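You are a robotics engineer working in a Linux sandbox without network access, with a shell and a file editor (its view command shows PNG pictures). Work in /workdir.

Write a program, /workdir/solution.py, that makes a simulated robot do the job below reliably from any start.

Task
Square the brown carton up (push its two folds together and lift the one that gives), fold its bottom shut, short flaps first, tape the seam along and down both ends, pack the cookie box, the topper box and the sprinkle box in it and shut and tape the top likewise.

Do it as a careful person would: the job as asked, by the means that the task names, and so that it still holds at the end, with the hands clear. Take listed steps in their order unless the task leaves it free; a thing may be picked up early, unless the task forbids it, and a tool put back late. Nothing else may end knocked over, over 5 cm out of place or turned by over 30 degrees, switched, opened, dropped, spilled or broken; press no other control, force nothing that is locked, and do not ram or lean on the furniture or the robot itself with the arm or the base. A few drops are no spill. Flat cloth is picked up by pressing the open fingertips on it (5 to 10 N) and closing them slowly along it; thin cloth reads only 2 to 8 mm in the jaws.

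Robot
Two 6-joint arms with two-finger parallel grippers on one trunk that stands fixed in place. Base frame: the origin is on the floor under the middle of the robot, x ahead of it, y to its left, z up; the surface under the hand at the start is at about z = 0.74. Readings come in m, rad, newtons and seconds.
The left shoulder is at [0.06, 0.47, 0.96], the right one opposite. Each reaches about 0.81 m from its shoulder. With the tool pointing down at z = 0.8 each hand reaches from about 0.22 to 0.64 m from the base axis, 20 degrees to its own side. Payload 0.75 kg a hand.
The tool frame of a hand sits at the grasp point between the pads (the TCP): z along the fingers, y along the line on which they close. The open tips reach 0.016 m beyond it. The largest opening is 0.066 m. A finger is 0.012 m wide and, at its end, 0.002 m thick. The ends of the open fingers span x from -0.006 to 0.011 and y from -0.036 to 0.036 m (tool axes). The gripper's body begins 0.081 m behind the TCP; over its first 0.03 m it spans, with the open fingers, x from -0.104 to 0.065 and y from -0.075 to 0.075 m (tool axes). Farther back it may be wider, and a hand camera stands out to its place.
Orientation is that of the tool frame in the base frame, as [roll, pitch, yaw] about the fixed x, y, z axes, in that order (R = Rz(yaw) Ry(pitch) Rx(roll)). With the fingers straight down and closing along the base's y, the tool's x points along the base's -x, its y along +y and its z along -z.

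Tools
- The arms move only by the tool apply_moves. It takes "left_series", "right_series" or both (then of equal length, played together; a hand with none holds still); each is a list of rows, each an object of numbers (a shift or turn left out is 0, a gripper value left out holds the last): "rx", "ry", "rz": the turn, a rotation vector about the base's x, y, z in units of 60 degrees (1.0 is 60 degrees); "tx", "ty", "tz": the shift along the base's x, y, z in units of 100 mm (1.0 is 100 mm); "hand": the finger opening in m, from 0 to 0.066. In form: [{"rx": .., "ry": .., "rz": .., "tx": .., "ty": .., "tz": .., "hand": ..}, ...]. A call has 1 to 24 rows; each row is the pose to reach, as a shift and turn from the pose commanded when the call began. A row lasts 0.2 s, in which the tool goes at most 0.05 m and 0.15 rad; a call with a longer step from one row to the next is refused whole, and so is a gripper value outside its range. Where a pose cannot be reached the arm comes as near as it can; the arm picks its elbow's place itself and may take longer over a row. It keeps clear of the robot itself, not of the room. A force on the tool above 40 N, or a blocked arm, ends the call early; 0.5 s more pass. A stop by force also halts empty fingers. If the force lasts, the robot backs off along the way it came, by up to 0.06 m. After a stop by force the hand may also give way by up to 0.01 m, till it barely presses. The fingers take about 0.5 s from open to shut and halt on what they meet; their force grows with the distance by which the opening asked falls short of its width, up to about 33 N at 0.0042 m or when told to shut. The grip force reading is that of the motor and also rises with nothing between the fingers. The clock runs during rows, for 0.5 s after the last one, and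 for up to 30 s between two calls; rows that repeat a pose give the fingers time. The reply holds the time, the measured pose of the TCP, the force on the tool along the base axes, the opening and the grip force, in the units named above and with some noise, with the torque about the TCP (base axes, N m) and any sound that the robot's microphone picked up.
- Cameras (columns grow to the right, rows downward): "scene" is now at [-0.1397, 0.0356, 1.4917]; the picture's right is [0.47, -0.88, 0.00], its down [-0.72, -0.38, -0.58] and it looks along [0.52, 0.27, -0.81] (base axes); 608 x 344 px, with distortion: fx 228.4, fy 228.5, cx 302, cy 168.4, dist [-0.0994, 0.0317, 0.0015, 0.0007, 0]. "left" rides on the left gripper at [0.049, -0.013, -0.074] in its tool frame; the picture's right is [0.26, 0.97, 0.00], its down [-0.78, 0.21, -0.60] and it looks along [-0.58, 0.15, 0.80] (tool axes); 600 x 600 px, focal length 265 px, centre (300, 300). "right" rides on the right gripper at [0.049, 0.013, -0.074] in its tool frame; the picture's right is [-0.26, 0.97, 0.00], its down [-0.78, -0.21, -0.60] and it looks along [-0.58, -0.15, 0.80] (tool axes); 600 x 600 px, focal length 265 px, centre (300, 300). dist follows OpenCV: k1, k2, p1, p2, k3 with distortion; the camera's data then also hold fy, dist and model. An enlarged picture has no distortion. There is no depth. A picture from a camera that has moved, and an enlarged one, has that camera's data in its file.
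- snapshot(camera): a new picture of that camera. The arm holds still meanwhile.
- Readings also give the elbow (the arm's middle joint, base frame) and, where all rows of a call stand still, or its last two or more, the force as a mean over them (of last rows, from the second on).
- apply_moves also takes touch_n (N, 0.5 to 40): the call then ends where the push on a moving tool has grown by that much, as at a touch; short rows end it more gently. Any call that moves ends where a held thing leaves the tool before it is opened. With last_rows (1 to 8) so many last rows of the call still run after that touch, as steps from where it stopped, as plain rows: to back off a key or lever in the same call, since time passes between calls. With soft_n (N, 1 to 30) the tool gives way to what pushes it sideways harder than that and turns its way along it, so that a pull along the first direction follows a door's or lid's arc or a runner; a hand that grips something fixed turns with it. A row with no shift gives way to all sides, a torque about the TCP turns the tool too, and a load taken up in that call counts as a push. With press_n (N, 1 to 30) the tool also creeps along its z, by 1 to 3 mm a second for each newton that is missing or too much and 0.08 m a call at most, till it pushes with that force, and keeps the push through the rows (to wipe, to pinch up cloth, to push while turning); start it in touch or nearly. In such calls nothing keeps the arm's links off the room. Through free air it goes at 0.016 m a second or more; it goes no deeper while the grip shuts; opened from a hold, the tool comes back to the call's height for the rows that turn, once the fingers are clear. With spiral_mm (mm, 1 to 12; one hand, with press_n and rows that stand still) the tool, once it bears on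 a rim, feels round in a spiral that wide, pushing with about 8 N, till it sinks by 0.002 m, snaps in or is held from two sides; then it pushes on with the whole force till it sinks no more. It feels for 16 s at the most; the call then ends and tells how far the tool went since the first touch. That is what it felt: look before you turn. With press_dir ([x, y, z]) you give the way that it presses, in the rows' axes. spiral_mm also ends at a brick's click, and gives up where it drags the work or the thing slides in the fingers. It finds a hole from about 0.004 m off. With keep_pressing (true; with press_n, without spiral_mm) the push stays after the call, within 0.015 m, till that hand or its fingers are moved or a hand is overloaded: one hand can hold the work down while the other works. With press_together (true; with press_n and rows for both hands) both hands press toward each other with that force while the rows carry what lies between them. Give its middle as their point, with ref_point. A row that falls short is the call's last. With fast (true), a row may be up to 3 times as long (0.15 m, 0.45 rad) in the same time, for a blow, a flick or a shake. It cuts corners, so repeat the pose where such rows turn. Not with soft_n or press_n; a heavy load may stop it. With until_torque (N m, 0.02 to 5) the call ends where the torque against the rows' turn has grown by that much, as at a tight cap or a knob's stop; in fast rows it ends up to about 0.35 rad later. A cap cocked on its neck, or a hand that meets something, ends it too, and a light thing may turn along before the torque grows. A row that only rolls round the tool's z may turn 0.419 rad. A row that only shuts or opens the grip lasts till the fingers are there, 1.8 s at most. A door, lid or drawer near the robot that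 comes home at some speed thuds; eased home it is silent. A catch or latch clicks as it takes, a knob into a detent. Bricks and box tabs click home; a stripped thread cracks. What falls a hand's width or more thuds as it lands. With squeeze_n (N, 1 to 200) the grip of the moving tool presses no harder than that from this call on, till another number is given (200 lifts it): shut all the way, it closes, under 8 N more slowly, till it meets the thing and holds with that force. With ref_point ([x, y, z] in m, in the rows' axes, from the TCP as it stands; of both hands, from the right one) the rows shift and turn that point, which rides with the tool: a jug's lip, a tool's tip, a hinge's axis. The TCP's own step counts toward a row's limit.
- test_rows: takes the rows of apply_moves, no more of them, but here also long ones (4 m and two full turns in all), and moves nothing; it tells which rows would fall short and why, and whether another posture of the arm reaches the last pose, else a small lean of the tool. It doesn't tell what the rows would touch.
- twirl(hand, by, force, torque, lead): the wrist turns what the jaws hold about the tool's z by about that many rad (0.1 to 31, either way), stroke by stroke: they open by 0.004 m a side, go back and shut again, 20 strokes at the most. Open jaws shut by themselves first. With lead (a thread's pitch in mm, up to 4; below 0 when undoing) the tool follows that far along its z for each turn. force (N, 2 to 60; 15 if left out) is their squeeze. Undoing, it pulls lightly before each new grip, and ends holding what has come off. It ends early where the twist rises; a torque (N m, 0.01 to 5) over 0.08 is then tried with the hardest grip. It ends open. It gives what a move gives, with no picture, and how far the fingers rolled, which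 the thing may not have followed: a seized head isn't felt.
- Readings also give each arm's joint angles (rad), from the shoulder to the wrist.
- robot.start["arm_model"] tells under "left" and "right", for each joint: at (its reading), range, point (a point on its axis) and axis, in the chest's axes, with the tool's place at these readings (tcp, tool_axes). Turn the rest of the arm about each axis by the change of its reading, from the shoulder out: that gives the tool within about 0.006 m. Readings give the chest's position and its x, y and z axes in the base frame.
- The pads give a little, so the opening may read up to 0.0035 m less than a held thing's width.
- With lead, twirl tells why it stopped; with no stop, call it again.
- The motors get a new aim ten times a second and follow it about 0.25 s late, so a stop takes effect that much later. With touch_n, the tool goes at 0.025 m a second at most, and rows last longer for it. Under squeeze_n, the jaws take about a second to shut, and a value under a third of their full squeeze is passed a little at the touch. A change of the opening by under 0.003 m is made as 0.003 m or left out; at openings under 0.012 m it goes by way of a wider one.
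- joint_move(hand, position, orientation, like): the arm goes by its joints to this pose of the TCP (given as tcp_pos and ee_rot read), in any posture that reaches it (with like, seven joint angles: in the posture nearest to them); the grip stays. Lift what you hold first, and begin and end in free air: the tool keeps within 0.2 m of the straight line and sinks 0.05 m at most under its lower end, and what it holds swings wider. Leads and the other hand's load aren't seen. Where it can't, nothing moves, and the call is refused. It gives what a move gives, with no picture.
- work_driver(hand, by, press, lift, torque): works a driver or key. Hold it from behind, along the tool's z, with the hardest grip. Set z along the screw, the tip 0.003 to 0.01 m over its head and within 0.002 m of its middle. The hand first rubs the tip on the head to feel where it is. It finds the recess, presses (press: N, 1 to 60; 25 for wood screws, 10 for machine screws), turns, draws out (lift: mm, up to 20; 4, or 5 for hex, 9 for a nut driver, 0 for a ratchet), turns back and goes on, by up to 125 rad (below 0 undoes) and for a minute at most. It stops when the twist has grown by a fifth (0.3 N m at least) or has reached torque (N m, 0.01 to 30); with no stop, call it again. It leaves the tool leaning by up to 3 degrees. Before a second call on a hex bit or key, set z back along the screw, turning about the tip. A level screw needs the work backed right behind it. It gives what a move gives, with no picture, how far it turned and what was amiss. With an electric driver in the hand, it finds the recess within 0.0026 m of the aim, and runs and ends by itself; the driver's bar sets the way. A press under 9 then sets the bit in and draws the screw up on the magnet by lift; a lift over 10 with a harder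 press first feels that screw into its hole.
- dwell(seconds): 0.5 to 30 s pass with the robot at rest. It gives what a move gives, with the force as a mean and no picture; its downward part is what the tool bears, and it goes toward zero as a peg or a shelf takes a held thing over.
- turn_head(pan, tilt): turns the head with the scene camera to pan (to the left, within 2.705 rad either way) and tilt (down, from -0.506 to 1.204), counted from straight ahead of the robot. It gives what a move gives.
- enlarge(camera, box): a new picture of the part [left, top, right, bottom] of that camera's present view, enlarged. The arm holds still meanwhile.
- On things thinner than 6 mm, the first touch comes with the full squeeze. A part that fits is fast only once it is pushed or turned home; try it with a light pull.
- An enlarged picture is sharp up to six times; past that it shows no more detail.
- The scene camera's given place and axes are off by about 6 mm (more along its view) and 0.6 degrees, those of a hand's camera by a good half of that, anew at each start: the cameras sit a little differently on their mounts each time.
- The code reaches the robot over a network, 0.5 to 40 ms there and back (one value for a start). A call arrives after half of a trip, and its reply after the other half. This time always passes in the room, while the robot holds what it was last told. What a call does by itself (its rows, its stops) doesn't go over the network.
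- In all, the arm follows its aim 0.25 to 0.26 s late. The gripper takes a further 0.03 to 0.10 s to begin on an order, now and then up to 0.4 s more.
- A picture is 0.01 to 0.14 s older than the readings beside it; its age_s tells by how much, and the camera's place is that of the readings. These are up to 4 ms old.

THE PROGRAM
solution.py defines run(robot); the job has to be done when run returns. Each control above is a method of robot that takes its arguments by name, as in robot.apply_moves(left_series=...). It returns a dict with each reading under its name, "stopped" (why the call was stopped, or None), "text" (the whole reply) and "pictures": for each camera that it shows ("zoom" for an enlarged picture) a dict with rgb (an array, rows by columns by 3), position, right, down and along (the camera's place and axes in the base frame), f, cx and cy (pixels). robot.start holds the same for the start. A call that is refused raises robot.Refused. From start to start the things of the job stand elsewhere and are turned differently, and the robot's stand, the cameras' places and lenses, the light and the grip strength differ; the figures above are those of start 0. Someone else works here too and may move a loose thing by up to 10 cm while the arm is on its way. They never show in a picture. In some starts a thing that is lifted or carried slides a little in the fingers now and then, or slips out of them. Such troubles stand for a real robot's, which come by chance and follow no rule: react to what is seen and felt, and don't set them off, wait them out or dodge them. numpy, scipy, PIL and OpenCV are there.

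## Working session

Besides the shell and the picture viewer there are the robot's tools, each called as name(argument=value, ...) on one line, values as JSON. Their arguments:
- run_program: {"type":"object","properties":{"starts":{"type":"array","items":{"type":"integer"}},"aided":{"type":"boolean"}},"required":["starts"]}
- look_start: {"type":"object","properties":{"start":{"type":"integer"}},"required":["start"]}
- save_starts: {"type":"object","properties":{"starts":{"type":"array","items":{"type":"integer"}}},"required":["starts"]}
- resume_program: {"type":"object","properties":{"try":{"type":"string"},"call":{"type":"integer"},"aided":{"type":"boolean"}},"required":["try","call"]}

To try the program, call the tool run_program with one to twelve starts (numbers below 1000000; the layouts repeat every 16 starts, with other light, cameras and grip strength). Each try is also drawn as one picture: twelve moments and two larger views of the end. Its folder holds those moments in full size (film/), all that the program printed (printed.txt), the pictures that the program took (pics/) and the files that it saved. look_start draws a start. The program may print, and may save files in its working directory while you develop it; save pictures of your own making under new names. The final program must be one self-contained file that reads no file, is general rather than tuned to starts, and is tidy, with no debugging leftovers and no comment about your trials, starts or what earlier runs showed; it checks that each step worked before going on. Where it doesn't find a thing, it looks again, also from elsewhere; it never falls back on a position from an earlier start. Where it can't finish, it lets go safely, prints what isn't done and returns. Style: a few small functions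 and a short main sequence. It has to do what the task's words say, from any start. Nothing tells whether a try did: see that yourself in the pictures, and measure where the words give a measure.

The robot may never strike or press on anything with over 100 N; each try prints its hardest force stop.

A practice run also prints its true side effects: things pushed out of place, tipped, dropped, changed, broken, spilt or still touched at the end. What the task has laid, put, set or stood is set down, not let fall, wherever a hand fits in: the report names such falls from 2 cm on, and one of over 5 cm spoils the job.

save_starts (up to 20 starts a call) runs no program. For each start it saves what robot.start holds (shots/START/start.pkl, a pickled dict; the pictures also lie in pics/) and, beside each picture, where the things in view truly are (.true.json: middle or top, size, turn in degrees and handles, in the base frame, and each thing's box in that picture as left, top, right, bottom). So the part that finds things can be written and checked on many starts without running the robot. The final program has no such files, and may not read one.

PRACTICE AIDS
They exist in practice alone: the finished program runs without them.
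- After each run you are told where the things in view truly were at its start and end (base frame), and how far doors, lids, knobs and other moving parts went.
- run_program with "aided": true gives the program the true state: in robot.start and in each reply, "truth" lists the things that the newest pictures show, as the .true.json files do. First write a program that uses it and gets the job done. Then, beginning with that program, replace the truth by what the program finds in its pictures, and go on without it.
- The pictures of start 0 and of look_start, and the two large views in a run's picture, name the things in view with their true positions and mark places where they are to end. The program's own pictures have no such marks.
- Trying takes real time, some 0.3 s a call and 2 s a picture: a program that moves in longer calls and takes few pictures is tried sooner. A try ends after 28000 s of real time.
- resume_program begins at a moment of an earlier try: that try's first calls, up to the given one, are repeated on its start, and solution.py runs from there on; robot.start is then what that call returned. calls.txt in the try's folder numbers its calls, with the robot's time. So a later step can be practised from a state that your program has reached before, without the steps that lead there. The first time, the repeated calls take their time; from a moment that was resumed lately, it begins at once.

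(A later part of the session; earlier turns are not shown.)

```bash
cd /workdir; cat src/b_things.py; cat src/c_see.py
```

```text
# ---------------------------------------------------------------- the things

# The carton's frame has its origin in the middle of the walls and x along the seam, away from the robot.
HALF_LENGTH, HALF_WIDTH, FLAP = 0.1115, 0.0765, 0.076
END, LID = 0.1133, 0.05                         # outer face of an end wall, and of the shut flaps
SHORT_HINGE, LONG_HINGE = 0.0445, 0.048
ON_BOTTOM, ON_FLAPS, ON_SIDE, ON_END = TABLE + vec(LID, 0.124, 0.0785, END)
FLAT_HALF = vec(0.124, 0.185)                   # flat: x towards the top flaps, the folds at either end of y
FLAT_TOP = 0.0115
BOXES = {'cookie box': vec(0.115, 0.056, 0.038), 'topper box': vec(0.095, 0.05, 0.034),
         'sprinkle box': vec(0.075, 0.046, 0.036)}

# The gun's frame, as it lies on its side: x from the handle to the nose.
GUN_OUTLINE = ((-0.033, 0), (0.125, 0.065)), ((0.12, -0.035), (0.04, 0.035))      # two rectangles: middle, half sizes
GUN_HEIGHT = 0.029
ROLLER, ROLLER_RADIUS = vec(0.1415, -0.0505, 0), 0.012
ROLL, ROLL_RADIUS = vec(0.033, 0.009, 0), 0.0535
GUN_GRIP = Way(vec(-0.04, -0.017, -0.009), DOWN @ rot(Z, 180))
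GUN_WEIGHT, GUN_MIDDLE = 2.8, vec(0.04, -0.005, 0)


# ---------------------------------------------------------------- pictures

# Tints as the logarithms of red and of blue over green, against the white of the table.
WHITE, CARD, TAPE, RED, BLUE, GREEN, DARK = range(7)
TINTS = np.array([(0, 0), (0.2, -0.3), (0.42, -0.75), (0.85, -0.1), (-0.3, 0.45), (-0.42, -0.55)], np.float32)
BOX_COLOURS = dict(zip(BOXES, (RED, BLUE, GREEN)))
BROWN = (CARD, TAPE)


class Camera:
    """The camera of a picture, whose mount is off by a turn and a shift."""

    def __init__(self, picture, mount):
        axes = np.array([picture[key] for key in ('right', 'down', 'along')])
        self.axes, self.position = turn(mount[:3]) @ axes, picture['position'] + mount[3:] @ axes
        self.focus, self.middle = vec(picture['f'], picture.get('fy', picture['f'])), vec(picture['cx'], picture['cy']) - 0.5
        self.picture, self.size = picture, vec(*picture['rgb'].shape[1::-1])

    def pixels(self, points):
        local = (np.reshape(points, (-1, 3)) - self.position) @ self.axes.T
        flat = local[:, :2] / np.maximum(local[:, 2:], 0.01)
        if 'dist' in self.picture:
            flat = cv2.projectPoints(np.insert(flat, 2, 1, 1), 0 * Z, 0 * Z, np.eye(3), vec(*self.picture['dist']))[0][:, 0]
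        return flat * self.focus + self.middle

    def per_metre(self, point):
        return self.focus[0] / ((point - self.position) @ self.axes[2])


class View(Camera):
    """A picture with its pixels sorted by colour."""

    def __init__(self, picture, mount):
        super().__init__(picture, mount)
        rgb = cv2.GaussianBlur(picture['rgb'].astype(np.float32), (0, 0), 0.6)
        logs, unclipped = np.log(rgb + 3), rgb.max(-1) < 250
        logs -= np.median(logs[unclipped & (rgb[..., 2] >= np.percentile(rgb[unclipped, 2], 85))], 0)
        self.light, self.tint = logs[..., 1], logs[..., ::2] - logs[..., 1:2]
        self.colour = np.argmin(np.square(self.tint[:, :, None] - TINTS).sum(-1), -1)
        self.colour[(self.colour == WHITE) & (self.light < -0.85)] = DARK
        self.colour[rgb[..., 1] > 240] = WHITE
        slope = np.linalg.norm(np.gradient(cv2.GaussianBlur(np.log(rgb + 15), (0, 0), 0.8), axis=(0, 1)), axis=(0, 3))
        self.edges = (np.tanh(slope / 0.08) - 0.3) * (cv2.erode(np.uint8(self.colour == DARK), np.ones((3, 3))) == 0)

    def sample(self, image, points):
        """The image's values at a grid of points."""
        where = self.pixels(points).reshape(*points.shape[:2], 2).astype(np.float32)
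        return cv2.remap(image.astype(np.float32), where, None, cv2.INTER_LINEAR)

    def paint(self, parts):
        """Draw convex parts (corners, colours) over one another, each with its number."""
        canvas = np.zeros(self.colour.shape, np.uint8)
        for number, (corners, _) in enumerate(parts, 1):
            hull = cv2.convexHull((np.clip(self.pixels(corners), -2000, 2000) * 16).round().astype(np.int32))
            cv2.fillConvexPoly(canvas, hull, number, shift=4)
        return canvas

    def fit(self, model, guesses, steps, hiding=(DARK,), edges=0, held_back=0):
        """The values for which the model's parts best cover their colours, and how well they do, from 0 to 1.

        `edges` weighs how well their outlines lie on edges, `held_back` how near the values stay to the first guess.
        """
        votes = np.array([np.select([np.isin(self.colour, colours), np.isin(self.colour, hiding)], [1, 0], -1) * bool(colours)
                          for _, colours in [(None, ()), *model(*guesses[0])]], np.int8)

        def cover(canvas, window=np.s_[:, :]):
            return np.take_along_axis(votes[:, window[0], window[1]], canvas[window][None], 0)[0]

        def score(values):
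            canvas = self.paint(model(*values))
            left, top, width, height = cv2.boundingRect(canvas)
            window = np.s_[max(0, top - 1):top + height + 1, max(0, left - 1):left + width + 1]
            total = cover(canvas, window).sum() - np.sum(np.square(np.subtract(values, guesses[0]) / steps) * held_back)
            if edges:
                total += edges * self.edges[window][cv2.morphologyEx(canvas[window], cv2.MORPH_GRADIENT, np.ones((3, 3))) > 0].sum()
            return total

        rough = max((climb(score, guess, steps, (2, 1, 0.5)) for guess in guesses), key=score)
        best = climb(score, rough, steps, (1, 0.5, 0.25, 0.12, 0.06))
        canvas = self.paint(model(*best))
        inside = cover(canvas)[votes.any((1, 2))[canvas]]
        rim = votes[1][(cv2.dilate(canvas, np.ones((11, 11))) > 0) & (cv2.dilate(canvas, np.ones((5, 5))) == 0)]
        return best, (inside > 0).sum() / max(1, (inside != 0).sum(), 0.4 * len(inside)) - (rim > 0).sum() / max(1, len(rim))


def climb(score, start, steps, scales):
    """Pattern search along each value, and along mixtures of them."""
    values, top = np.array(start, float), score(start)
    mixtures = np.random.default_rng(0).normal(0, 0.7, (len(scales), 2 * len(steps), len(steps)))
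    for scale, mixture in zip(scales, mixtures):
        for _ in range(12):
            before = top
            for move in np.vstack([np.eye(len(steps)), mixture]) * steps * scale:
                for other in (values + move, values - move):
                    if (value := score(other)) > top:
                        values, top = other, value
                        break
            if top == before:
                break
    return values


def grid(xs, ys, z):
    return np.stack(np.broadcast_arrays(xs[:, None], ys, z), -1)


def block(low, high):
    return np.array([(x, y, z) for x in (low[0], high[0]) for y in (low[1], high[1]) for z in (low[2], high[2])], float)


def drum(middle, size, low, high):
    return np.array([vec(*middle[:2], z) + size * vec(cos(a), sin(a), 0) for a in range(0, 360, 20) for z in (low, high)])


def placed(parts, centre, R):
    return [(centre + corners @ R.T, colours) for corners, colours in parts]


def standing(parts, height):
    """The model of a thing that stands with its origin at a height, by x, y and its turn."""
    return lambda x, y, yaw: placed(parts, vec(x, y, height), rot(Z, yaw))


# ---------------------------------------------------------------- what the things look like

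def box_parts(name):
    half = BOXES[name] / 2
    label = half * (0.88, 0.82, 1)
    return [(block(-half, half), (BOX_COLOURS[name],)), (block(label * (-1, -1, 1), label), ())]


FLAT_PARTS = [(block((*-FLAT_HALF, 0), (*FLAT_HALF, FLAT_TOP - 0.002)), BROWN)]
HANDLE_PART = block((-0.153, -0.028, -0.02), (-0.028, -0.006, 0.02)), (RED,)
GUN_PARTS = [(drum(ROLL, ROLL_RADIUS, -0.025, 0.025), ()), HANDLE_PART, (drum(ROLL, ROLL_RADIUS, 0.025, 0.025), (TAPE,)),
             (drum(ROLL, 0.038, 0.025, 0.025), (RED,))]
STRAND = np.array([(*end, z) for end in ((0.08, 0.035), (0.131, -0.0565)) for z in (-0.025, 0.025)])
HELD_GUN_PARTS = [HANDLE_PART, (STRAND, (TAPE,)), (drum(ROLLER, ROLLER_RADIUS, -0.025, 0.025), (TAPE,)),
                  (drum(ROLLER, ROLLER_RADIUS, 0.025, 0.025), (DARK, CARD)), (drum(ROLL, ROLL_RADIUS, -0.025, 0.025), (TAPE,)),
                  (drum(ROLL, ROLL_RADIUS, 0.025, 0.025), (CARD, WHITE)), (drum(ROLL, 0.038, 0.025, 0.025), (RED,))]


def carton_parts(low, high, skew, flaps=()):
    """The walls from one height to another, out of square by an angle, and flaps (outward, angle) on them."""
    shear = np.array([[1, sin(skew), 0], [0, cos(skew), 0], [0, 0, 1]])
    parts = [block((-END, -HALF_WIDTH - 0.002, low), (END, HALF_WIDTH + 0.002, high))]
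    for out, angle in flaps:
        half = HALF_WIDTH - 0.004 if out[0] else HALF_LENGTH - 0.002
        parts.append(np.array([on_flap(Spot(0 * Z, 0), out, angle, rho, off, along) for rho in (0, FLAP)
                               for off in (-0.002, 0.002) for along in (-half, half)]))
    return [(corners @ shear.T, BROWN) for corners in parts]


# For each thing: its parts, the height of its origin, the colours that give it away, its size, and what may hide it.
LOOKS = {'gun': (GUN_PARTS, TABLE + GUN_HEIGHT, (TAPE,), 0.1, (DARK, CARD)), 'flat': (FLAT_PARTS, TABLE, (CARD,), 0.17, (DARK,)),
         **{name: (box_parts(name), TABLE + size[2] / 2, (BOX_COLOURS[name],), 0.07, (DARK, *BROWN)) for name, size in BOXES.items()}}
TIPS = LONG_HINGE + FLAP
# For each state: the height of the carton's middle, how it is tipped over, and its parts by skew and by flap angles.
SHAPES = {
    'tube': (None, rot(X, 90), lambda skew, *_: carton_parts(-TIPS, TIPS, skew)),
    'open': (ON_FLAPS, np.eye(3), lambda skew, *_: carton_parts(-TIPS, TIPS, skew)),
    'tucked': (ON_FLAPS, np.eye(3), lambda skew, a, b: carton_parts(-TIPS, LONG_HINGE, skew, ((Y, a), (-Y, b)))),
    'bottom shut': (ON_FLAPS, np.eye(3), lambda skew, *_: carton_parts(-TIPS, LID, skew)),
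    'on end': (ON_END, rot(Y, -90), lambda *_: carton_parts(-LID, TIPS, 0)),
    'upright': (ON_BOTTOM, np.eye(3), lambda _, a, b: carton_parts(-LID, LONG_HINGE, 0, ((Y, a), (-Y, b), (X, 0), (-X, 0)))),
    'top shut': (ON_BOTTOM, np.eye(3), lambda *_: carton_parts(-LID, LID, 0)),
}


def carton_model(state):
    height, tipped, parts = SHAPES[state]

    def model(x, y, yaw, skew, a, b):
        z = height or TABLE + 0.002 + HALF_WIDTH * cos(skew)
        return placed(parts(skew, a, b), vec(x, y, z), rot(Z, yaw) @ tipped)

    return model


# ---------------------------------------------------------------- looking

TABLE_MIDDLE, HEAD = vec(0.46, 0.06, TABLE), dict(pan=0.1, tilt=0.95)


def turn_head(b, **aim):
    b.call('turn_head', **aim)
    b.scene = b.call('snapshot', camera='scene')['pictures']['scene']


def scene_view(b, centre, half):
    """An enlarged picture round a point, which shows `half` above and below it."""
    camera = Camera(b.scene, b.mount['scene'])
    middle, reach = camera.pixels(centre)[0], half * camera.per_metre(centre) * camera.size / camera.size[1]
    box = [*np.maximum(0, middle - reach), *np.minimum(camera.size, middle + reach)]
    return View(b.call('enlarge', camera='scene', box=list(map(int, box)))['pictures']['zoom'], b.mount['scene'])


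def hand_view(b, hand):
    picture, read, true = b.call('snapshot', camera=hand)['pictures'][hand], b.arm[hand].as_read(), b.arm[hand].pose()
    R = true.R @ read.R.T
    return View({**picture, 'position': true.p + R @ (picture['position'] - read.p),
                 **{key: R @ picture[key] for key in ('right', 'down', 'along')}}, b.mount[hand])


def views(b, centre, half):
    """One look after another: close round a point, at the whole table, from the hands, with the head turned."""
    yield scene_view(b, centre, half)
    yield scene_view(b, TABLE_MIDDLE, 0.33)
    for hand in sorted(SIDE, key=lambda hand: radius(hand, centre)):
        yield hand_view(b, hand)
    for pan in (0.6, -0.4):
        turn_head(b, **{**HEAD, 'pan': pan})
        view = scene_view(b, TABLE_MIDDLE, 0.4)
        turn_head(b, **HEAD)
        yield view


def likely_places(b, view, colours, size, height):
    """The three places on the work table where the colours fill a square of this size best."""
    points = grid(np.arange(0.2, 0.78, 0.004), np.arange(b.right_end, 0.6, 0.004), height)
    share = cv2.GaussianBlur(view.sample(np.isin(view.colour, colours), points), (0, 0), size / 0.012)
    for _ in range(3):
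        place = points.reshape(-1, 3)[np.argmax(share)]
        share[np.linalg.norm(points - place, axis=-1) < size] = 0
        yield place


def match(b, view, name):
    """Where a box, the gun or the flat carton is in this view, or None."""
    parts, height, colours, size, hiding = LOOKS[name]
    if name in BOXES and 'gun' in b.at:
        view.colour[view.paint(placed(GUN_PARTS, b.at['gun'].c, b.at['gun'].R)) > 0] = DARK
    nearby = [(*b.at[name].c[:2], b.at[name].yaw)] if name in b.at else []
    anywhere = ((*place[:2], yaw) for place in likely_places(b, view, colours, size, height)
                for yaw in range(0, 360 if name == 'gun' else 180, 30))
    for guesses, good in ((nearby, 0.75), (anywhere, 0.62)):
        if guesses := nearby[:guesses is anywhere] + list(guesses):
            (x, y, yaw), quality = view.fit(standing(parts, height), guesses, (size / 10, size / 10, 7), hiding)
            seen(b, name, (x, y, yaw), quality)
            if quality > good:
                spot = Spot(vec(x, y, height), wrap(yaw))
                return bottom_first(view, spot) if name == 'flat' else spot


def bottom_first(view, flat):
    """Turn the flat carton's frame so that its short wall, which the slots between the flaps mark off, is on the left."""
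    def darkness(y):
        along = np.concatenate([np.linspace(0.06, 0.115, 12) * side for side in (-1, 1)])
        return view.sample(view.light, flat.c + grid(along, y + np.linspace(-0.01, 0.01, 21), FLAT_TOP) @ flat.R.T).min(1).mean()

    return flat if darkness(0.035) < darkness(-0.035) else Spot(flat.c, wrap(flat.yaw + 180))


def find(b, name, first=None):
    """Look for a box, the gun or the flat carton till it is seen, and keep its place."""
    for view in chain([first] if first else [], views(b, b.at[name].c if name in b.at else TABLE_MIDDLE, LOOKS[name][3] + 0.06)):
        if spot := match(b, view, name):
            b.at[name] = spot
            return spot
    raise Trouble(f'the {name} is nowhere to be seen')


def look_at_table(b, *names):
    view = scene_view(b, TABLE_MIDDLE, 0.3)
    for name in names:
        find(b, name, view)
    return view


def close_look(b, hand, name):
    """The place of a thing that a hand is about to take, if possible as its own camera sees it; None if it was moved."""
    known = b.at[name]
    for look in (lambda: hand_view(b, hand), lambda: scene_view(b, known.c, 0.16))[name == 'gun':]:
        spot = match(b, look(), name)
        if spot and spot.near(known, 0.018, 10):
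            return spot


Sight = namedtuple('Sight', 'state spot skew flaps quality')


def fit_carton(b, view, state, places, turns):
    known = b.at['carton']
    guesses = [(*place[:2], known.yaw + yaw, 0, -b.splay, -b.splay) for place in places for yaw in turns]
    (x, y, yaw, skew, *flaps), quality = view.fit(carton_model(state), guesses, (0.01, 0.01, 4, 4, 8, 8),
                                                 (DARK, RED, BLUE, GREEN), held_back=(0, 0, 0, 5, 5, 5))
    return Sight(state, Spot(vec(x, y, SHAPES[state][0] or ON_SIDE), known.yaw + wrap(yaw - known.yaw, 180)), skew, flaps, quality)


def find_carton(b, *states):
    """Where the opened carton is, and in which of the states; its turn is taken to be near the one last known."""
    known = b.at['carton'].c
    for view in views(b, known, 0.2):
        for places, turns in (([known], [0]), ([known, *likely_places(b, view, (CARD,), 0.15, known[2])][:3], (0, -45, 45, 90))):
            sight = max((fit_carton(b, view, state, places, turns) for state in states), key=lambda other: other.quality)
            if sight.quality > 0.93:
                break
        seen(b, 'carton', sight, sight.quality)
        if sight.quality > 0.75:
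            b.at['carton'] = sight.spot
            return sight
    raise Trouble('the carton is not seen as it should be: ' + ' or '.join(states))


def seen_inside(b, hand, name):
    """Whether the camera of a hand over the open carton sees the box in it."""
    view, carton = hand_view(b, hand), b.at['carton']
    inside = carton.c + grid(np.linspace(-0.1, 0.1, 100), np.linspace(-0.07, 0.07, 70), 0) @ carton.R.T
    share = view.sample(view.colour == BOX_COLOURS[name], inside).mean()
    seen(b, 'inside', share, 0)
    return share > 0.015


def find_roller(b, point, G):
    """The true place of the held gun's roller, which is at the height of the point and near it; G is the gun's turn."""
    def model(x, y, lean, twist):
        R = G @ rot(Z, lean) @ rot(Y, twist)
        return placed(HELD_GUN_PARTS, vec(x, y, point[2]) - R @ ROLLER, R)

    guesses = [(*point[:2] + shift, 0, 0) for shift in product((0, -0.015, 0.015), repeat=2)]
    view = scene_view(b, point + G @ (ROLL - ROLLER) * 0.8, 0.16)
    (x, y, lean, twist), quality = view.fit(model, guesses, (0.005, 0.005, 2, 3), edges=3, held_back=(0, 0, 60, 8))
    seen(b, 'roller', (x, y, lean, twist), quality)
    if quality < 0.45 or abs(twist) > 25:
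        raise Trouble('the gun does not sit in the hand as it should')
    return vec(x, y, point[2])


def shows_tape(view, carton, lane):
    """Whether at all these points of the seam or a wall the middle is redder and glossier than the card on either side."""
    def shade(*bands):
        ys = np.concatenate([np.linspace(*band, 8) for band in bands])
        points = carton.c + (lane[:, None] + ys[:, None] * Y) @ carton.R.T
        return np.median(view.sample(view.tint[..., 0] + 0.3 * view.light, points), 1)

    seen(0, 'tape', shade((-0.016, 0.016)) - shade((-0.06, -0.038), (0.038, 0.06)), 0)
    return np.min(shade((-0.016, 0.016)) - shade((-0.06, -0.038), (0.038, 0.06))) > 0.04


# ---------------------------------------------------------------- bringing the arms and the camera to agree

SIGHTINGS = ((0.3, 0.07, 1.04, 20, 90), (0.3, 0.07, 1.04, 70, 90), (0.46, 0.07, 0.88, 70, 90), (0.3, 0.07, 0.87, 25, 50),
             (0.46, 0.27, 0.87, 25, 50), (0.33, 0.24, 0.98, 65, 90))      # fingertip x, y, z; the hand's lean and its heading
SEEN_TIP, TIP_SHIFT = vec(0.006, 0, 0.013), vec(0, 0.0034)      # the tip in the tool's frame; as the hand's own camera sees it
ERROR_SIZES = np.concatenate([[0.007] * 3, [0.004, 0.004, 0.007], *[np.radians([0.7, 0.4, 0.4, 1.6, 1.5, 0.1])] * 2])


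def tip_pixel(view, pose):
    """The dark pixel that lies farthest along the shut fingers, or None."""
    point = pose.p + pose.R @ SEEN_TIP
    (expected, behind), scale = view.pixels([point, point - 0.02 * pose.R[:, 2]]), view.per_metre(point)
    dark = cv2.morphologyEx(np.uint8((view.light < -1) & (view.colour == DARK)), cv2.MORPH_OPEN, np.ones((3, 3)))
    _, patches, sizes, _ = cv2.connectedComponentsWithStats(dark)
    pixels = np.argwhere(dark & (sizes[patches, 4] > (0.025 * scale) ** 2))[:, ::-1]
    pixels, along = pixels[np.linalg.norm(pixels - expected, axis=1) < 0.045 * scale], unit(expected - behind)
    if len(pixels):
        return pixels[pixels @ along > (pixels @ along).max() - 0.002 * scale].mean(0) + 0.002 * scale * along


def calibrate(b):
    """Show the fingertips to the scene camera, and work out how its mount and the arms' joints are off."""
    sightings = []
    for x, y, z, lean, towards in SIGHTINGS:
        b.both(lambda hand: [tip(vec(x, SIDE[hand] * y, z), rot(Z, SIDE[hand] * (towards - 90)) @ rot(X, -SIDE[hand] * lean) @ DOWN, 0)],
               speed=0.24, hold=1)
        view = scene_view(b, vec(x, 0, z), max(0.13, 0.6 * y + 0.04))
        for k, arm in enumerate(b.arm.values()):
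            if (pixel := tip_pixel(view, arm.pose())) is not None:
                sightings.append((k, Arm(arm.hand, arm.reading), view.picture, pixel))

    def misses(errors):
        for k, arm, picture, pixel in sightings:
            arm.offset, camera = errors[6 + 6 * k:12 + 6 * k], Camera(picture, errors[:6])
            pose = arm.pose()
            yield (camera.pixels(pose.p + pose.R @ SEEN_TIP)[0] - pixel) / camera.per_metre(pose.p)

    errors = ERROR_SIZES * least_squares(lambda u: np.concatenate([0.5 * u, *[miss / 0.002 for miss in misses(u * ERROR_SIZES)]]),
                                         0 * ERROR_SIZES, loss='soft_l1', diff_step=None).x
    seen(b, 'calibration', errors, list(misses(errors)))
    if sum(np.linalg.norm(miss) < 0.004 for miss in misses(errors)) < 9:
        raise Trouble('the fingertips are not seen where the arms are')
    b.mount['scene'], b.arm['left'].offset, b.arm['right'].offset = errors.reshape(3, 6)


def calibrate_hands(b):
    """Each hand's camera is off by as much as it sees its fingertips shifted, each wrist as it sees the flat carton turned."""
    flat = b.at['flat']
    b.both(lambda hand: [Way(vec(0.31, 0.02 + 0.12 * SIDE[hand], 1.0), DOWN, 0)], hold=1)
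    for hand, arm in b.arm.items():
        view, pose = hand_view(b, hand), arm.pose()
        (_, _, yaw), quality = view.fit(standing(FLAT_PARTS, TABLE), [(*flat.c[:2], flat.yaw)], (0.01, 0.01, 3))
        seen(b, 'roll', yaw - flat.yaw, quality)
        if (pixel := tip_pixel(view, pose)) is not None:
            shift = (view.pixels(pose.p + pose.R @ SEEN_TIP)[0] - pixel) / view.per_metre(pose.p)
            seen(b, 'tip', shift, 0)
            b.mount[hand][3:5] = (shift - TIP_SHIFT) * (np.linalg.norm(shift - TIP_SHIFT) < 0.012)
        if quality > 0.7 and abs(yaw - flat.yaw) < 10:
            arm.offset[5] -= SIDE[hand] * np.radians(yaw - flat.yaw)


def survey(b):
    """Get the arms and the cameras to agree, and find the things and the table's near edge."""
    turn_head(b, **HEAD)
    b.park()
    calibrate(b)
    b.park()
    b.right_end = -0.5
    view = look_at_table(b, 'gun')
    b.gun_home, b.gun_out, b.right_end = b.at['gun'], False, b.at['gun'].c[1] - 0.11
    for name in ('flat', *BOXES):
        find(b, name, view)
    xs = np.arange(0.34, 0.15, -0.004)
    dark = view.sample(view.colour == DARK, grid(xs, np.arange(-0.25, 0.4, 0.005), TABLE)).mean(1)
    b.edge = xs[np.argmax(np.append(dark[:-1] > 0.35, True))]
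    calibrate_hands(b)
    b.park()
```

```bash
cd /workdir; cat src/d_steps.py
```

```text
# ---------------------------------------------------------------- making room

PACKING_ROOM, PICKING_REACH = vec(0.175, 0.19), 0.57      # kept free round the carton; from a shoulder to a box


def clearance(points, zones):
    """Least distance of table points from the rectangles (spot, half sizes); below 0 inside one."""
    return np.min([(np.abs((points - spot.c[:2]) @ spot.R[:2, :2]) - half).max(-1) for spot, half in zones], 0)


def obstacles(b, but):
    """Rectangles for what stands on the table and for what lies beyond its free part."""
    halves = {'flat': FLAT_HALF, 'carton': vec(END, HALF_WIDTH), **{name: size[:2] / 2 + 0.008 for name, size in BOXES.items()}}
    zones = [(b.at[name], half) for name, half in halves.items() if name in b.at and name != but]
    zones += [(Spot(b.at['gun'].at(*middle), b.at['gun'].yaw), vec(*half)) for middle, half in GUN_OUTLINE]
    return zones + [(Spot(vec(b.edge - 0.99, 0, 0), 0), 1), (Spot(vec(0, 1.58, 0), 0), 1),
                    (Spot(vec(1.64, 0.115, 0), 0), vec(1, 0.23))]


def nearer_hand(point):
    return min(SIDE, key=lambda hand: radius(hand, point))


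def free_place(b, name, keep_out, reach):
    """The nearest place for a box that is out of the zones and within reach, by a clear straight way."""
    box, solid = b.at[name], obstacles(b, name)
    outline = np.array([box.at(x, y)[:2] - box.c[:2] for x in np.linspace(-0.5, 0.5, 5) * BOXES[name][0]
                        for y in vec(-0.5, 0.5) * BOXES[name][1]])
    if clearance(box.c[:2] + outline, keep_out).min() > 0 and radius(nearer_hand(box.c), box.c) < reach + 0.01:
        return box
    shifts = np.mgrid[-24:25, -24:25].reshape(2, -1).T * 0.01
    goals, ways = box.c[:2] + shifts, box.c[:2] + shifts * np.linspace(0.1, 1, 8)[:, None, None]
    squeeze = np.maximum(0, 0.012 - clearance(goals[:, None] + outline, keep_out + solid).min(-1))
    bump = np.maximum(0, -clearance(ways[:, :, None] + outline, solid).min((0, 2)))
    stretch = np.maximum(0, np.linalg.norm(goals - SHOULDER[nearer_hand(box.c)][:2], axis=1) - reach)
    cost = np.linalg.norm(shifts, axis=1) + 12 * (squeeze + bump + stretch)
    return Spot(vec(*goals[np.argmin(cost)], box.c[2]), box.yaw)


def reaching(hand, point, least=0):
    """Tool axes that lean towards the shoulder as far as it takes to reach the point."""
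    lean = np.degrees(np.arcsin(np.clip((radius(hand, point) - 0.545) / 0.216, sin(least), sin(48))))
    return outward(hand, point) @ rot(Y, -lean)


def drag(b, tracks, press):
    """Press a fingertip of each hand named on the first point of its track and draw it through the others."""
    def finger(hand, point, up, push):
        R = reaching(hand, point, 20 * (len(tracks) - 1))
        return tip(point + (up + 0.009 * np.hypot(*R[:2, 2])) * Z, R, 0, push)

    def ways(part, up=0.0, force=0.0):
        return {hand: [finger(hand, point, up, force * (0.4 * unit(track[-1] - track[0]) * (len(track[part]) > 1) - Z))
                       for point in track[part]] for hand, track in tracks.items()}

    first, last = slice(0, 1), slice(-1, None)
    b.move({hand: ways(first, 0.1)[hand] + ways(first, 0.02)[hand] for hand in tracks})
    b.move(ways(first, 0, press), speed=0.06, touching=True)
    note(b, 'pressed')
    b.move(ways(slice(None), 0, press), speed=0.08, touching=True)
    note(b, 'drawn')
    b.move({hand: ways(last)[hand] + ways(last, 0.1)[hand] for hand in tracks})
    b.park(*tracks)


def make_room(b, names, keep_out, reach):
    """Slide boxes out of the zones, and to within reach. The finger goes deeper on one that did not follow it."""
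    depth = dict.fromkeys(names, 0.001)
    for _ in range(8):
        goals = {name: free_place(b, name, keep_out, reach) for name in names}
        names_left = [name for name in names if not goals[name].near(b.at[name], 0.015, 360)]
        if not names_left:
            return
        name = names_left[0]
        start, way = b.at[name], goals[name].c - b.at[name].c
        top = start.c + Z * (BOXES[name][2] / 2 - depth[name]) - 0.003 * unit(way)
        drag(b, {nearer_hand(top): np.linspace(top, top + way, 4)}, 5)
        b.at[name] = goals[name]
        look_at_table(b, *names)
        if b.at[name].near(start, np.linalg.norm(way) / 2, 360):
            depth[name] = min(0.009, depth[name] + 0.004)


def work_place(b):
    """Where the bottom is taped: both hands reach it there, and it is clear of the gun."""
    return Spot(vec(max(0.37, b.edge + 0.095), max(0.01, b.gun_home.c[1] + 0.235), ON_FLAPS), -27)


def packing_place(b):
    return Spot(vec(max(0.355, b.edge + 0.085), max(0.02, b.gun_home.c[1] + 0.235), ON_BOTTOM), -18)


def squaring_place(b):
    """Where the flat carton is opened: its folds face the hands, with room for the right one beside the gun."""
    return Spot(vec(0.41, max(-0.125, b.gun_home.c[1] + 0.125) + FLAT_HALF[1], TABLE), 0)


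def flat_contacts(start, goal):
    """A point on the flat carton for each hand: well apart, and as near to the shoulders as can be."""
    points = [(x, y, FLAT_TOP) for x in (-0.085, -0.025, 0.025, 0.085) for y in np.linspace(-0.14, 0.14, 7)]

    def cost(pair):
        ends = [[spot.at(*point) for point in pair] for spot in (start, goal)]
        crowding = sum(max(0, 0.17 - left[1] + right[1]) for left, right in ends)
        return 5 * crowding + sum(max(0.45, *[radius(hand, end[k]) for end in ends]) ** 4
                                  for k, hand in enumerate(SIDE)) - 0.1 * np.hypot(*np.subtract(*pair)[:2])

    return dict(zip(SIDE, min(((left, right) for left in points for right in points), key=cost)))


def lay_out(b):
    """Slide the flat carton to where it is opened, and the boxes out of its way."""
    goal = squaring_place(b)
    keep_out = [(b.at['flat'].toward(goal, share), FLAT_HALF - 0.01) for share in (0.25, 0.5, 0.75)]
    keep_out += [(goal, FLAT_HALF), (Spot(goal.at(-0.02, 0.04), 0), vec(0.055, 0.31)), (work_place(b), PACKING_ROOM),
                 (packing_place(b), PACKING_ROOM)]
    make_room(b, BOXES, keep_out, PICKING_REACH)
    for _ in range(9):
        flat = b.at['flat']
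        if flat.near(goal, 0.014, 3.5):
            return
        stage = flat.toward(goal, min(1, 35 / (abs(wrap(goal.yaw - flat.yaw)) + 1e-6)))
        drag(b, {hand: [flat.toward(stage, share).at(*point) for share in np.linspace(0, 1, 4)]
                 for hand, point in flat_contacts(flat, stage).items()}, 8)
        b.at['flat'] = stage
        look_at_table(b, 'flat', *BOXES)
    raise Trouble('the flat carton does not come to lie before the hands')


# ---------------------------------------------------------------- squaring the carton up

def square_up(b):
    """Push the two folds together, lift the right one, and bend it on beyond square so that it stays."""
    flat, out, up = b.at['flat'], {hand: 0.02 for hand in SIDE}, {hand: 0.0 for hand in SIDE}

    def fold(hand, angle=0, inward=0.0, down=0.0, above=0.0):
        """The hand's way with the carton opened by an angle. From 65 degrees on the right one cups its corner."""
        if hand == 'left':
            lean, gap, shift = np.interp(angle, (35, 65), (45, 52)), 0, vec(0, 0, np.interp(angle, (35, 65), (0, 0.012)))
        else:
            lean, gap = np.interp(angle, (30, 65, 115, 135), (10, 45, 45, 52)), np.interp(angle, (65, 85), (0, 0.036))
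            shift = vec(0, 0.15 * (1 - cos(angle)), max(0, 0.15 * sin(angle) - 0.004))
            shift += gap * vec(0, sin(lean) * np.tan(np.radians(90.1 - angle)) + cos(lean) / 2, -sin(lean) / 2)
        point = vec(-0.02, SIDE[hand] * (FLAT_HALF[1] + out[hand]), up[hand] + above) + shift
        return tip(flat.at(*point), leaning(flat, SIDE[hand] * Y, lean), gap, flat.R @ vec(0, -SIDE[hand] * inward, -down))

    def settle(values, axis, share=1.0):
        for hand in SIDE:
            values[hand] -= share * b.arm[hand].lag() @ (flat.R @ axis(hand))

    def play(steps, speed):
        b.both(lambda hand: [fold(hand, *step) for step in steps], speed=speed, touching=True)

    b.both(lambda hand: [fold(hand, above=0.1), fold(hand, above=0.02)])
    play([(0, 0, 0, -0.007)], 0.06)
    b.both(lambda hand: [moved(b.arm[hand].want, -(b.arm[hand].lag()[2] + 0.001) * Z)], touching=True)
    for hand, height in (('left', 0.0023 + 0.0012 * (0, 1, 3, -1)[b.tries % 4]), ('right', 0.007)):
        up[hand], out[hand] = b.arm[hand].fingertip()[2] - TABLE + height, 0.012
    play([(0, 0, 0, 0.003), (0,)], 0.06)
    settle(up, lambda hand: Z, -0.7)
    out.update(left=0.0, right=0.0)
    play([(0,), (0, 8), (0, 18)], 0.06)
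    settle(out, lambda hand: SIDE[hand] * Y)
    note(b, 'edge', 'up %.1f %.1f out %.1f %.1f' % (up['left'] * 1000, up['right'] * 1000, out['left'] * 1000, out['right'] * 1000))
    play([(0, 18), (7, 18), (14, 12), (25, 8), (35, 8)], 0.045)
    spread = (b.arm['right'].lag() - b.arm['left'].lag()) @ flat.R[:, 1]
    note(b, 'opened 35', 'spread %.1f' % (spread * 1000))
    if not -0.014 < spread < 0.013:
        play([(20, 10), (7, 10), (0, 6)] if spread > 0 else [], 0.06)
        b.both(lambda hand: [moved(b.arm[hand].want, vec(0, 0.02 * SIDE[hand], up)) for up in (0.005, 0.16)])
        raise Trouble('the carton did not open')
    play([(45, 5), (55, 4), (65, 4)], 0.07)
    note(b, 'opened 65')
    play([(72, 3), (79, 3), (86, 3, 2), (95, 3, 3)], 0.06)
    b.go('right', fold('right', 95, 2, 9), touching=True)
    note(b, 'opened 95')
    up['right'] -= b.arm['right'].lag()[2]
    b.go('left', moved(b.arm['left'].want, vec(0, 0.05, 0.02)), moved(b.arm['left'].want, vec(0, 0.11, 0.17)))
    note(b, 'alone')
    b.go('right', *[fold('right', angle, 1.5, down) for angle, down in ((95, 9), (105, 7), (115, 5), (125, 4), (135, 4))],
         speed=0.08, hold=20, touching=True)
    note(b, 'overbent')
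    b.go('right', *[fold('right', angle) for angle in range(125, 74, -10)], speed=0.1, touching=True)
    b.go('right', moved(b.arm['right'].want, vec(0, -0.06, 0.05)))
    b.park()


def open_carton(b):
    if 'flat' in b.at:
        look_at_table(b, 'flat', *BOXES)
        lay_out(b)
        square_up(b)
        flat = b.at.pop('flat')
        b.at['carton'] = Spot(flat.at(0, FLAT_HALF[1] - HALF_LENGTH, HALF_WIDTH), flat.yaw - 90)
    if abs(find_carton(b, 'tube').skew) > 15:
        raise Trouble('the carton does not stay square')


def tip_up(b, lying, pinches, swing, goal):
    """Pinch upright flaps of the carton, which lies with them towards the robot, and turn it till they point up.

    The swing's stops are (share of the way to the goal, height of the carton's middle, angle).
    """
    def holding(spot, pitch=0, gap=None):
        R = spot.R @ rot(Y, pitch)
        return {hand: Way(spot.c + R @ point, R @ rot(Y, -57) @ DOWN, gap) for hand, point in pinches.items()}

    def play(*stops, **how):
        b.move({hand: [stop[hand] for stop in stops] for hand in pinches}, **how)

    def swing_on():
        stops = [holding(Spot(vec(*lying.toward(goal, share).c[:2], up), lying.toward(goal, share).yaw), pitch)
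                 for share, up, pitch in swing]
        nearest = np.argmax([np.trace(stop['right'].R.T @ b.arm['right'].want.R) for stop in stops])
        play(*stops[nearest:], speed=0.15, touching=True)
        note(b, 'swung')
        b.put_down = None
        play(holding(goal, 90), speed=0.05, touching=True)
        play(holding(goal, 90, 0.04), hold=1, touching=True)
        b.move({hand: [Way(way.p + vec(-0.01, 0, 0.06), rot(Y, -20) @ way.R)] for hand, way in holding(goal, 90).items()})

    b.move({hand: [Way(way.p + vec(-0.03, 0, 0.15), rot(Y, 20) @ way.R, OPEN), moved(way, lying.R @ vec(-0.06, 0, 0.05)),
                   moved(way, lying.R @ vec(-0.045, 0, 0.02))] for hand, way in holding(lying, gap=OPEN).items()})
    play(holding(lying), speed=0.08)
    play(holding(lying, gap=0), hold=2, touching=True)
    note(b, 'pinched')
    if not all(0.001 < b.arm[hand].gap() < 0.008 for hand in pinches):
        raise Trouble('the flaps are not between the fingers')
    b.put_down = swing_on, *pinches
    swing_on()
    b.park(*pinches)


def tucking_place(b):
    return Spot(vec(max(0.34, b.edge + 0.07), 0, ON_FLAPS), -90)


def stand_on_flaps(b, carton):
    """Take the lying carton by its short bottom flaps and stand it on its top flaps."""
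    swing = ((0.15, ON_SIDE + 0.06, 8), (0.7, ON_FLAPS + 0.05, 45), (1, ON_FLAPS + 0.03, 80), (1, ON_FLAPS + 0.012, 90))
    tip_up(b, Spot(carton.c, carton.yaw + 90), {hand: vec(-0.105, side * HALF_LENGTH, 0.022) for hand, side in SIDE.items()},
           swing, Spot(tucking_place(b).c, 0))
    b.at['carton'] = tucking_place(b)


def turn_carton(b, step, before, after):
    """Bring the carton from one way of standing to another, unless it is seen to be there already."""
    sight = find_carton(b, before, after)
    if sight.state == before:
        step(b, sight.spot)
        if find_carton(b, before, after).state != after:
            raise Trouble('the carton did not turn over')


# ---------------------------------------------------------------- flaps

def on_flap(carton, out, angle, rho, off=0.004, along=0.0):
    """A point rho from the hinge of the upper flap on the wall that faces `out`, and `off` from its outer face.

    The flap's angle is 0 when it stands up and 90 when it is shut; `along` runs beside the hinge, as y for a
    short flap and as x for a long one.
    """
    short = abs(out[0]) > 0.5
    hinge = out * HALF_LENGTH + SHORT_HINGE * Z + along * Y if short else out * HALF_WIDTH + LONG_HINGE * Z + along * X
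    return carton.at(*hinge + rho * (cos(angle) * Z - sin(angle) * out) + off * (cos(angle) * out + sin(angle) * Z))


def leaning(carton, out, degrees):
    """Tool axes that close along the carton's y, with the wrist leaning towards `out`."""
    return carton.R @ rot(np.cross(Z, out), degrees) @ DOWN


def crease_push(carton, out, angle, rho, splayed=False):
    """The force that it takes to fold a flap on, in or out, at this angle; a fresh crease resists most at 25 degrees."""
    moment = np.sign(angle) * np.interp(abs(angle), (0, 10, 20, 35, 75), (0, 0.27, 0.43, 0.43, 0.28))
    if splayed:
        moment = np.interp(angle, (-40, 10), (0, 0.28))
    return carton.R @ (-cos(angle) * out - sin(angle) * Z) * moment / rho * (0.68 if abs(out[0]) > 0.5 else 1)


def tuck_bottom_flaps(b):
    """Bend both short flaps far into the carton, which stands crosswise, so that they spring back to level."""
    carton = bring(b, 'open', tucking_place(b), 0.03, 12)

    def finger(hand, angle, rho, lean, off=0.004, effort=0.0):
        out = -SIDE[hand] * X
        return tip(on_flap(carton, out, angle, rho, off), leaning(carton, out, lean) @ rot(Z, -90), 0,
                   effort * crease_push(carton, out, angle, rho))

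    b.both(lambda hand: [finger(hand, 0, 0.11, 22, 0.04), finger(hand, 0, 0.055, 22, 0.025)])
    bend = [(angle, 0.055, 22) for angle in (0, 10, 20, 35, 50, 70)] + [(90, 0.048, 15), (110, 0.042, 10), (135, 0.037, 5)]
    b.both(lambda hand: [finger(hand, *step, effort=1) for step in bend] + [finger(hand, 160, 0.034, 2, effort=1.6)],
           speed=0.07, touching=True)
    b.call('dwell', seconds=8)
    note(b, 'tucked')
    b.expect_near(0.02, 'a short flap does not go down')
    b.both(lambda hand: [finger(hand, 130, 0.035, 5), finger(hand, 90, 0.045, 10, 0.02), finger(hand, 90, 0.03, 15, 0.11)],
           touching=True)
    b.park()


def swing_round(b, carton, goal):
    """Turn the standing carton by its right long flap to a new place."""
    def pinching(share, up, gap):
        spot = carton.toward(goal, share)
        return Way(on_flap(spot, -Y, 0, 0.058 + up, 0), spot.R @ DOWN, gap)

    b.go('right', pinching(0, 0.07, 0.045), pinching(0, 0, 0.045))
    b.grip('right', 0)
    if not 0.001 < b.arm['right'].gap() < 0.008:
        raise Trouble('the long flap is not between the fingers')
    b.go('right', *[pinching(share, 0.001, 0) for share in (0.25, 0.5, 0.75, 1)], speed=0.12, touching=True)
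    b.grip('right', 0.04)
    b.lift(0.06, 'right')
    b.park('right')
    b.at['carton'] = goal


def bring(b, state, goal, distance, degrees):
    """See to it that the carton stands near the goal, and tell where it does."""
    for _ in range(4):
        carton = find_carton(b, state).spot
        if carton.near(goal, distance, degrees):
            return carton
        swing_round(b, carton, goal)
    raise Trouble('the carton does not follow the hand')


HOLD_AT, LONG_RHO, HOLD_PUSH = -0.072, 0.048, 13      # the left hand on the long flaps: x, from the hinge, force


def on_long_flap(carton, hand, along, angle=90, rho=LONG_RHO, off=0.004, push=0 * Z):
    out = SIDE[hand] * Y
    return tip(on_flap(carton, out, angle, rho, off, along), leaning(carton, out, max(35, 35 - angle / 3)), 0, push)


def fold_long_flap(b, carton, hand, along, start=0):
    """Fold the hand's long flap shut from the angle at which it stands; the other hand braces the carton."""
    def folding(angle):
        rho = np.interp(angle, (35, 80), (LONG_RHO if start else 0.061, LONG_RHO))
        effort = np.interp(angle, (35, 65), (1.2 + 0.25 * b.tries, 1))
        return on_long_flap(carton, hand, along, angle, rho, push=effort * crease_push(carton, SIDE[hand] * Y, angle, rho, start < 0))

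    b.go(hand, *[on_long_flap(carton, hand, along, angle, 0.125, 0.03) for angle in (start / 2, start)],
         on_long_flap(carton, hand, along, start, LONG_RHO if start else 0.061, 0.025))
    b.braced(hand, *map(folding, (*range(start, 0, 15), 0, 10, 20, 35, 50, 65, 80)),
             on_long_flap(carton, hand, along, push=-11 * Z), speed=0.07)
    note(b, hand + ' shut')
    b.expect_near(0.018, 'a long flap does not go down', hand)


def hold_shut(b, carton):
    """The left hand presses both long flaps down, its fingers astride the seam."""
    pressing = tip(carton.at(HOLD_AT, 0, LID + 0.0015), carton.R @ rot(Y, -20) @ DOWN, 0.06, -HOLD_PUSH * Z)
    if not b.holding:
        b.go('left', moved(pressing, carton.R @ vec(0, 0.15, 0.1), OPEN), moved(pressing, 0.065 * Z, OPEN))
    b.go('left', pressing, speed=0.06, touching=True)
    b.holding = True


def release(b, carton):
    if b.holding:
        b.holding = False
        b.go('left', moved(b.arm['left'].want, 0.02 * Z), moved(b.arm['left'].want, carton.R @ vec(-0.05, 0.17, 0.07), 0.04))


def take_over(b, carton):
    """The left hand spreads its fingers from its flap over both, which frees the right hand."""
    along = (b.arm['right'].want.p - carton.c) @ carton.R[:, 0]
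    b.go('right', *[on_long_flap(carton, 'right', x, 84, push=-3 * Z) for x in (along, 0.03)],
         on_long_flap(carton, 'right', 0.03, push=-8 * Z), speed=0.08, touching=True)
    note(b, 'slid')
    point = on_flap(carton, Y, 90, LONG_RHO, 0.003, HOLD_AT)
    ways = []
    for share in (0.25, 0.5, 0.75, 1):
        R, gap = carton.R @ rot(Y, -20 * share) @ rot(X, -35 * (1 - share)) @ DOWN, 0.06 * share
        ways.append(tip(point - R[:, 1] * gap / 2, R, gap, -5 * Z))
    b.go('left', *ways, speed=0.05, touching=True)
    b.holding, b.rips, b.bare = True, 0, list(TAPING)
    hold_shut(b, carton)
    b.go('right', moved(b.arm['right'].want, carton.R @ vec(0, -0.04, 0.08)))
    b.park('right')
    note(b, 'held')


def shut_bottom(b):
    """Fold both long flaps over the short ones and hold them down."""
    carton = bring(b, 'tucked', work_place(b), 0.018 + 0.015 * b.tries, 5 + 4 * b.tries)
    pinch = Way(on_flap(carton, -Y, 0, 0.058, 0, -0.04), carton.R @ DOWN, 0.045)
    b.go('right', moved(pinch, 0.07 * Z), pinch)
    b.grip('right', 0)
    fold_long_flap(b, carton, 'left', HOLD_AT)
    b.grip('right', 0.04)
    b.go('right', moved(pinch, 0.055 * Z, 0.04))
    fold_long_flap(b, carton, 'right', HOLD_AT + 0.02)
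    take_over(b, carton)
```

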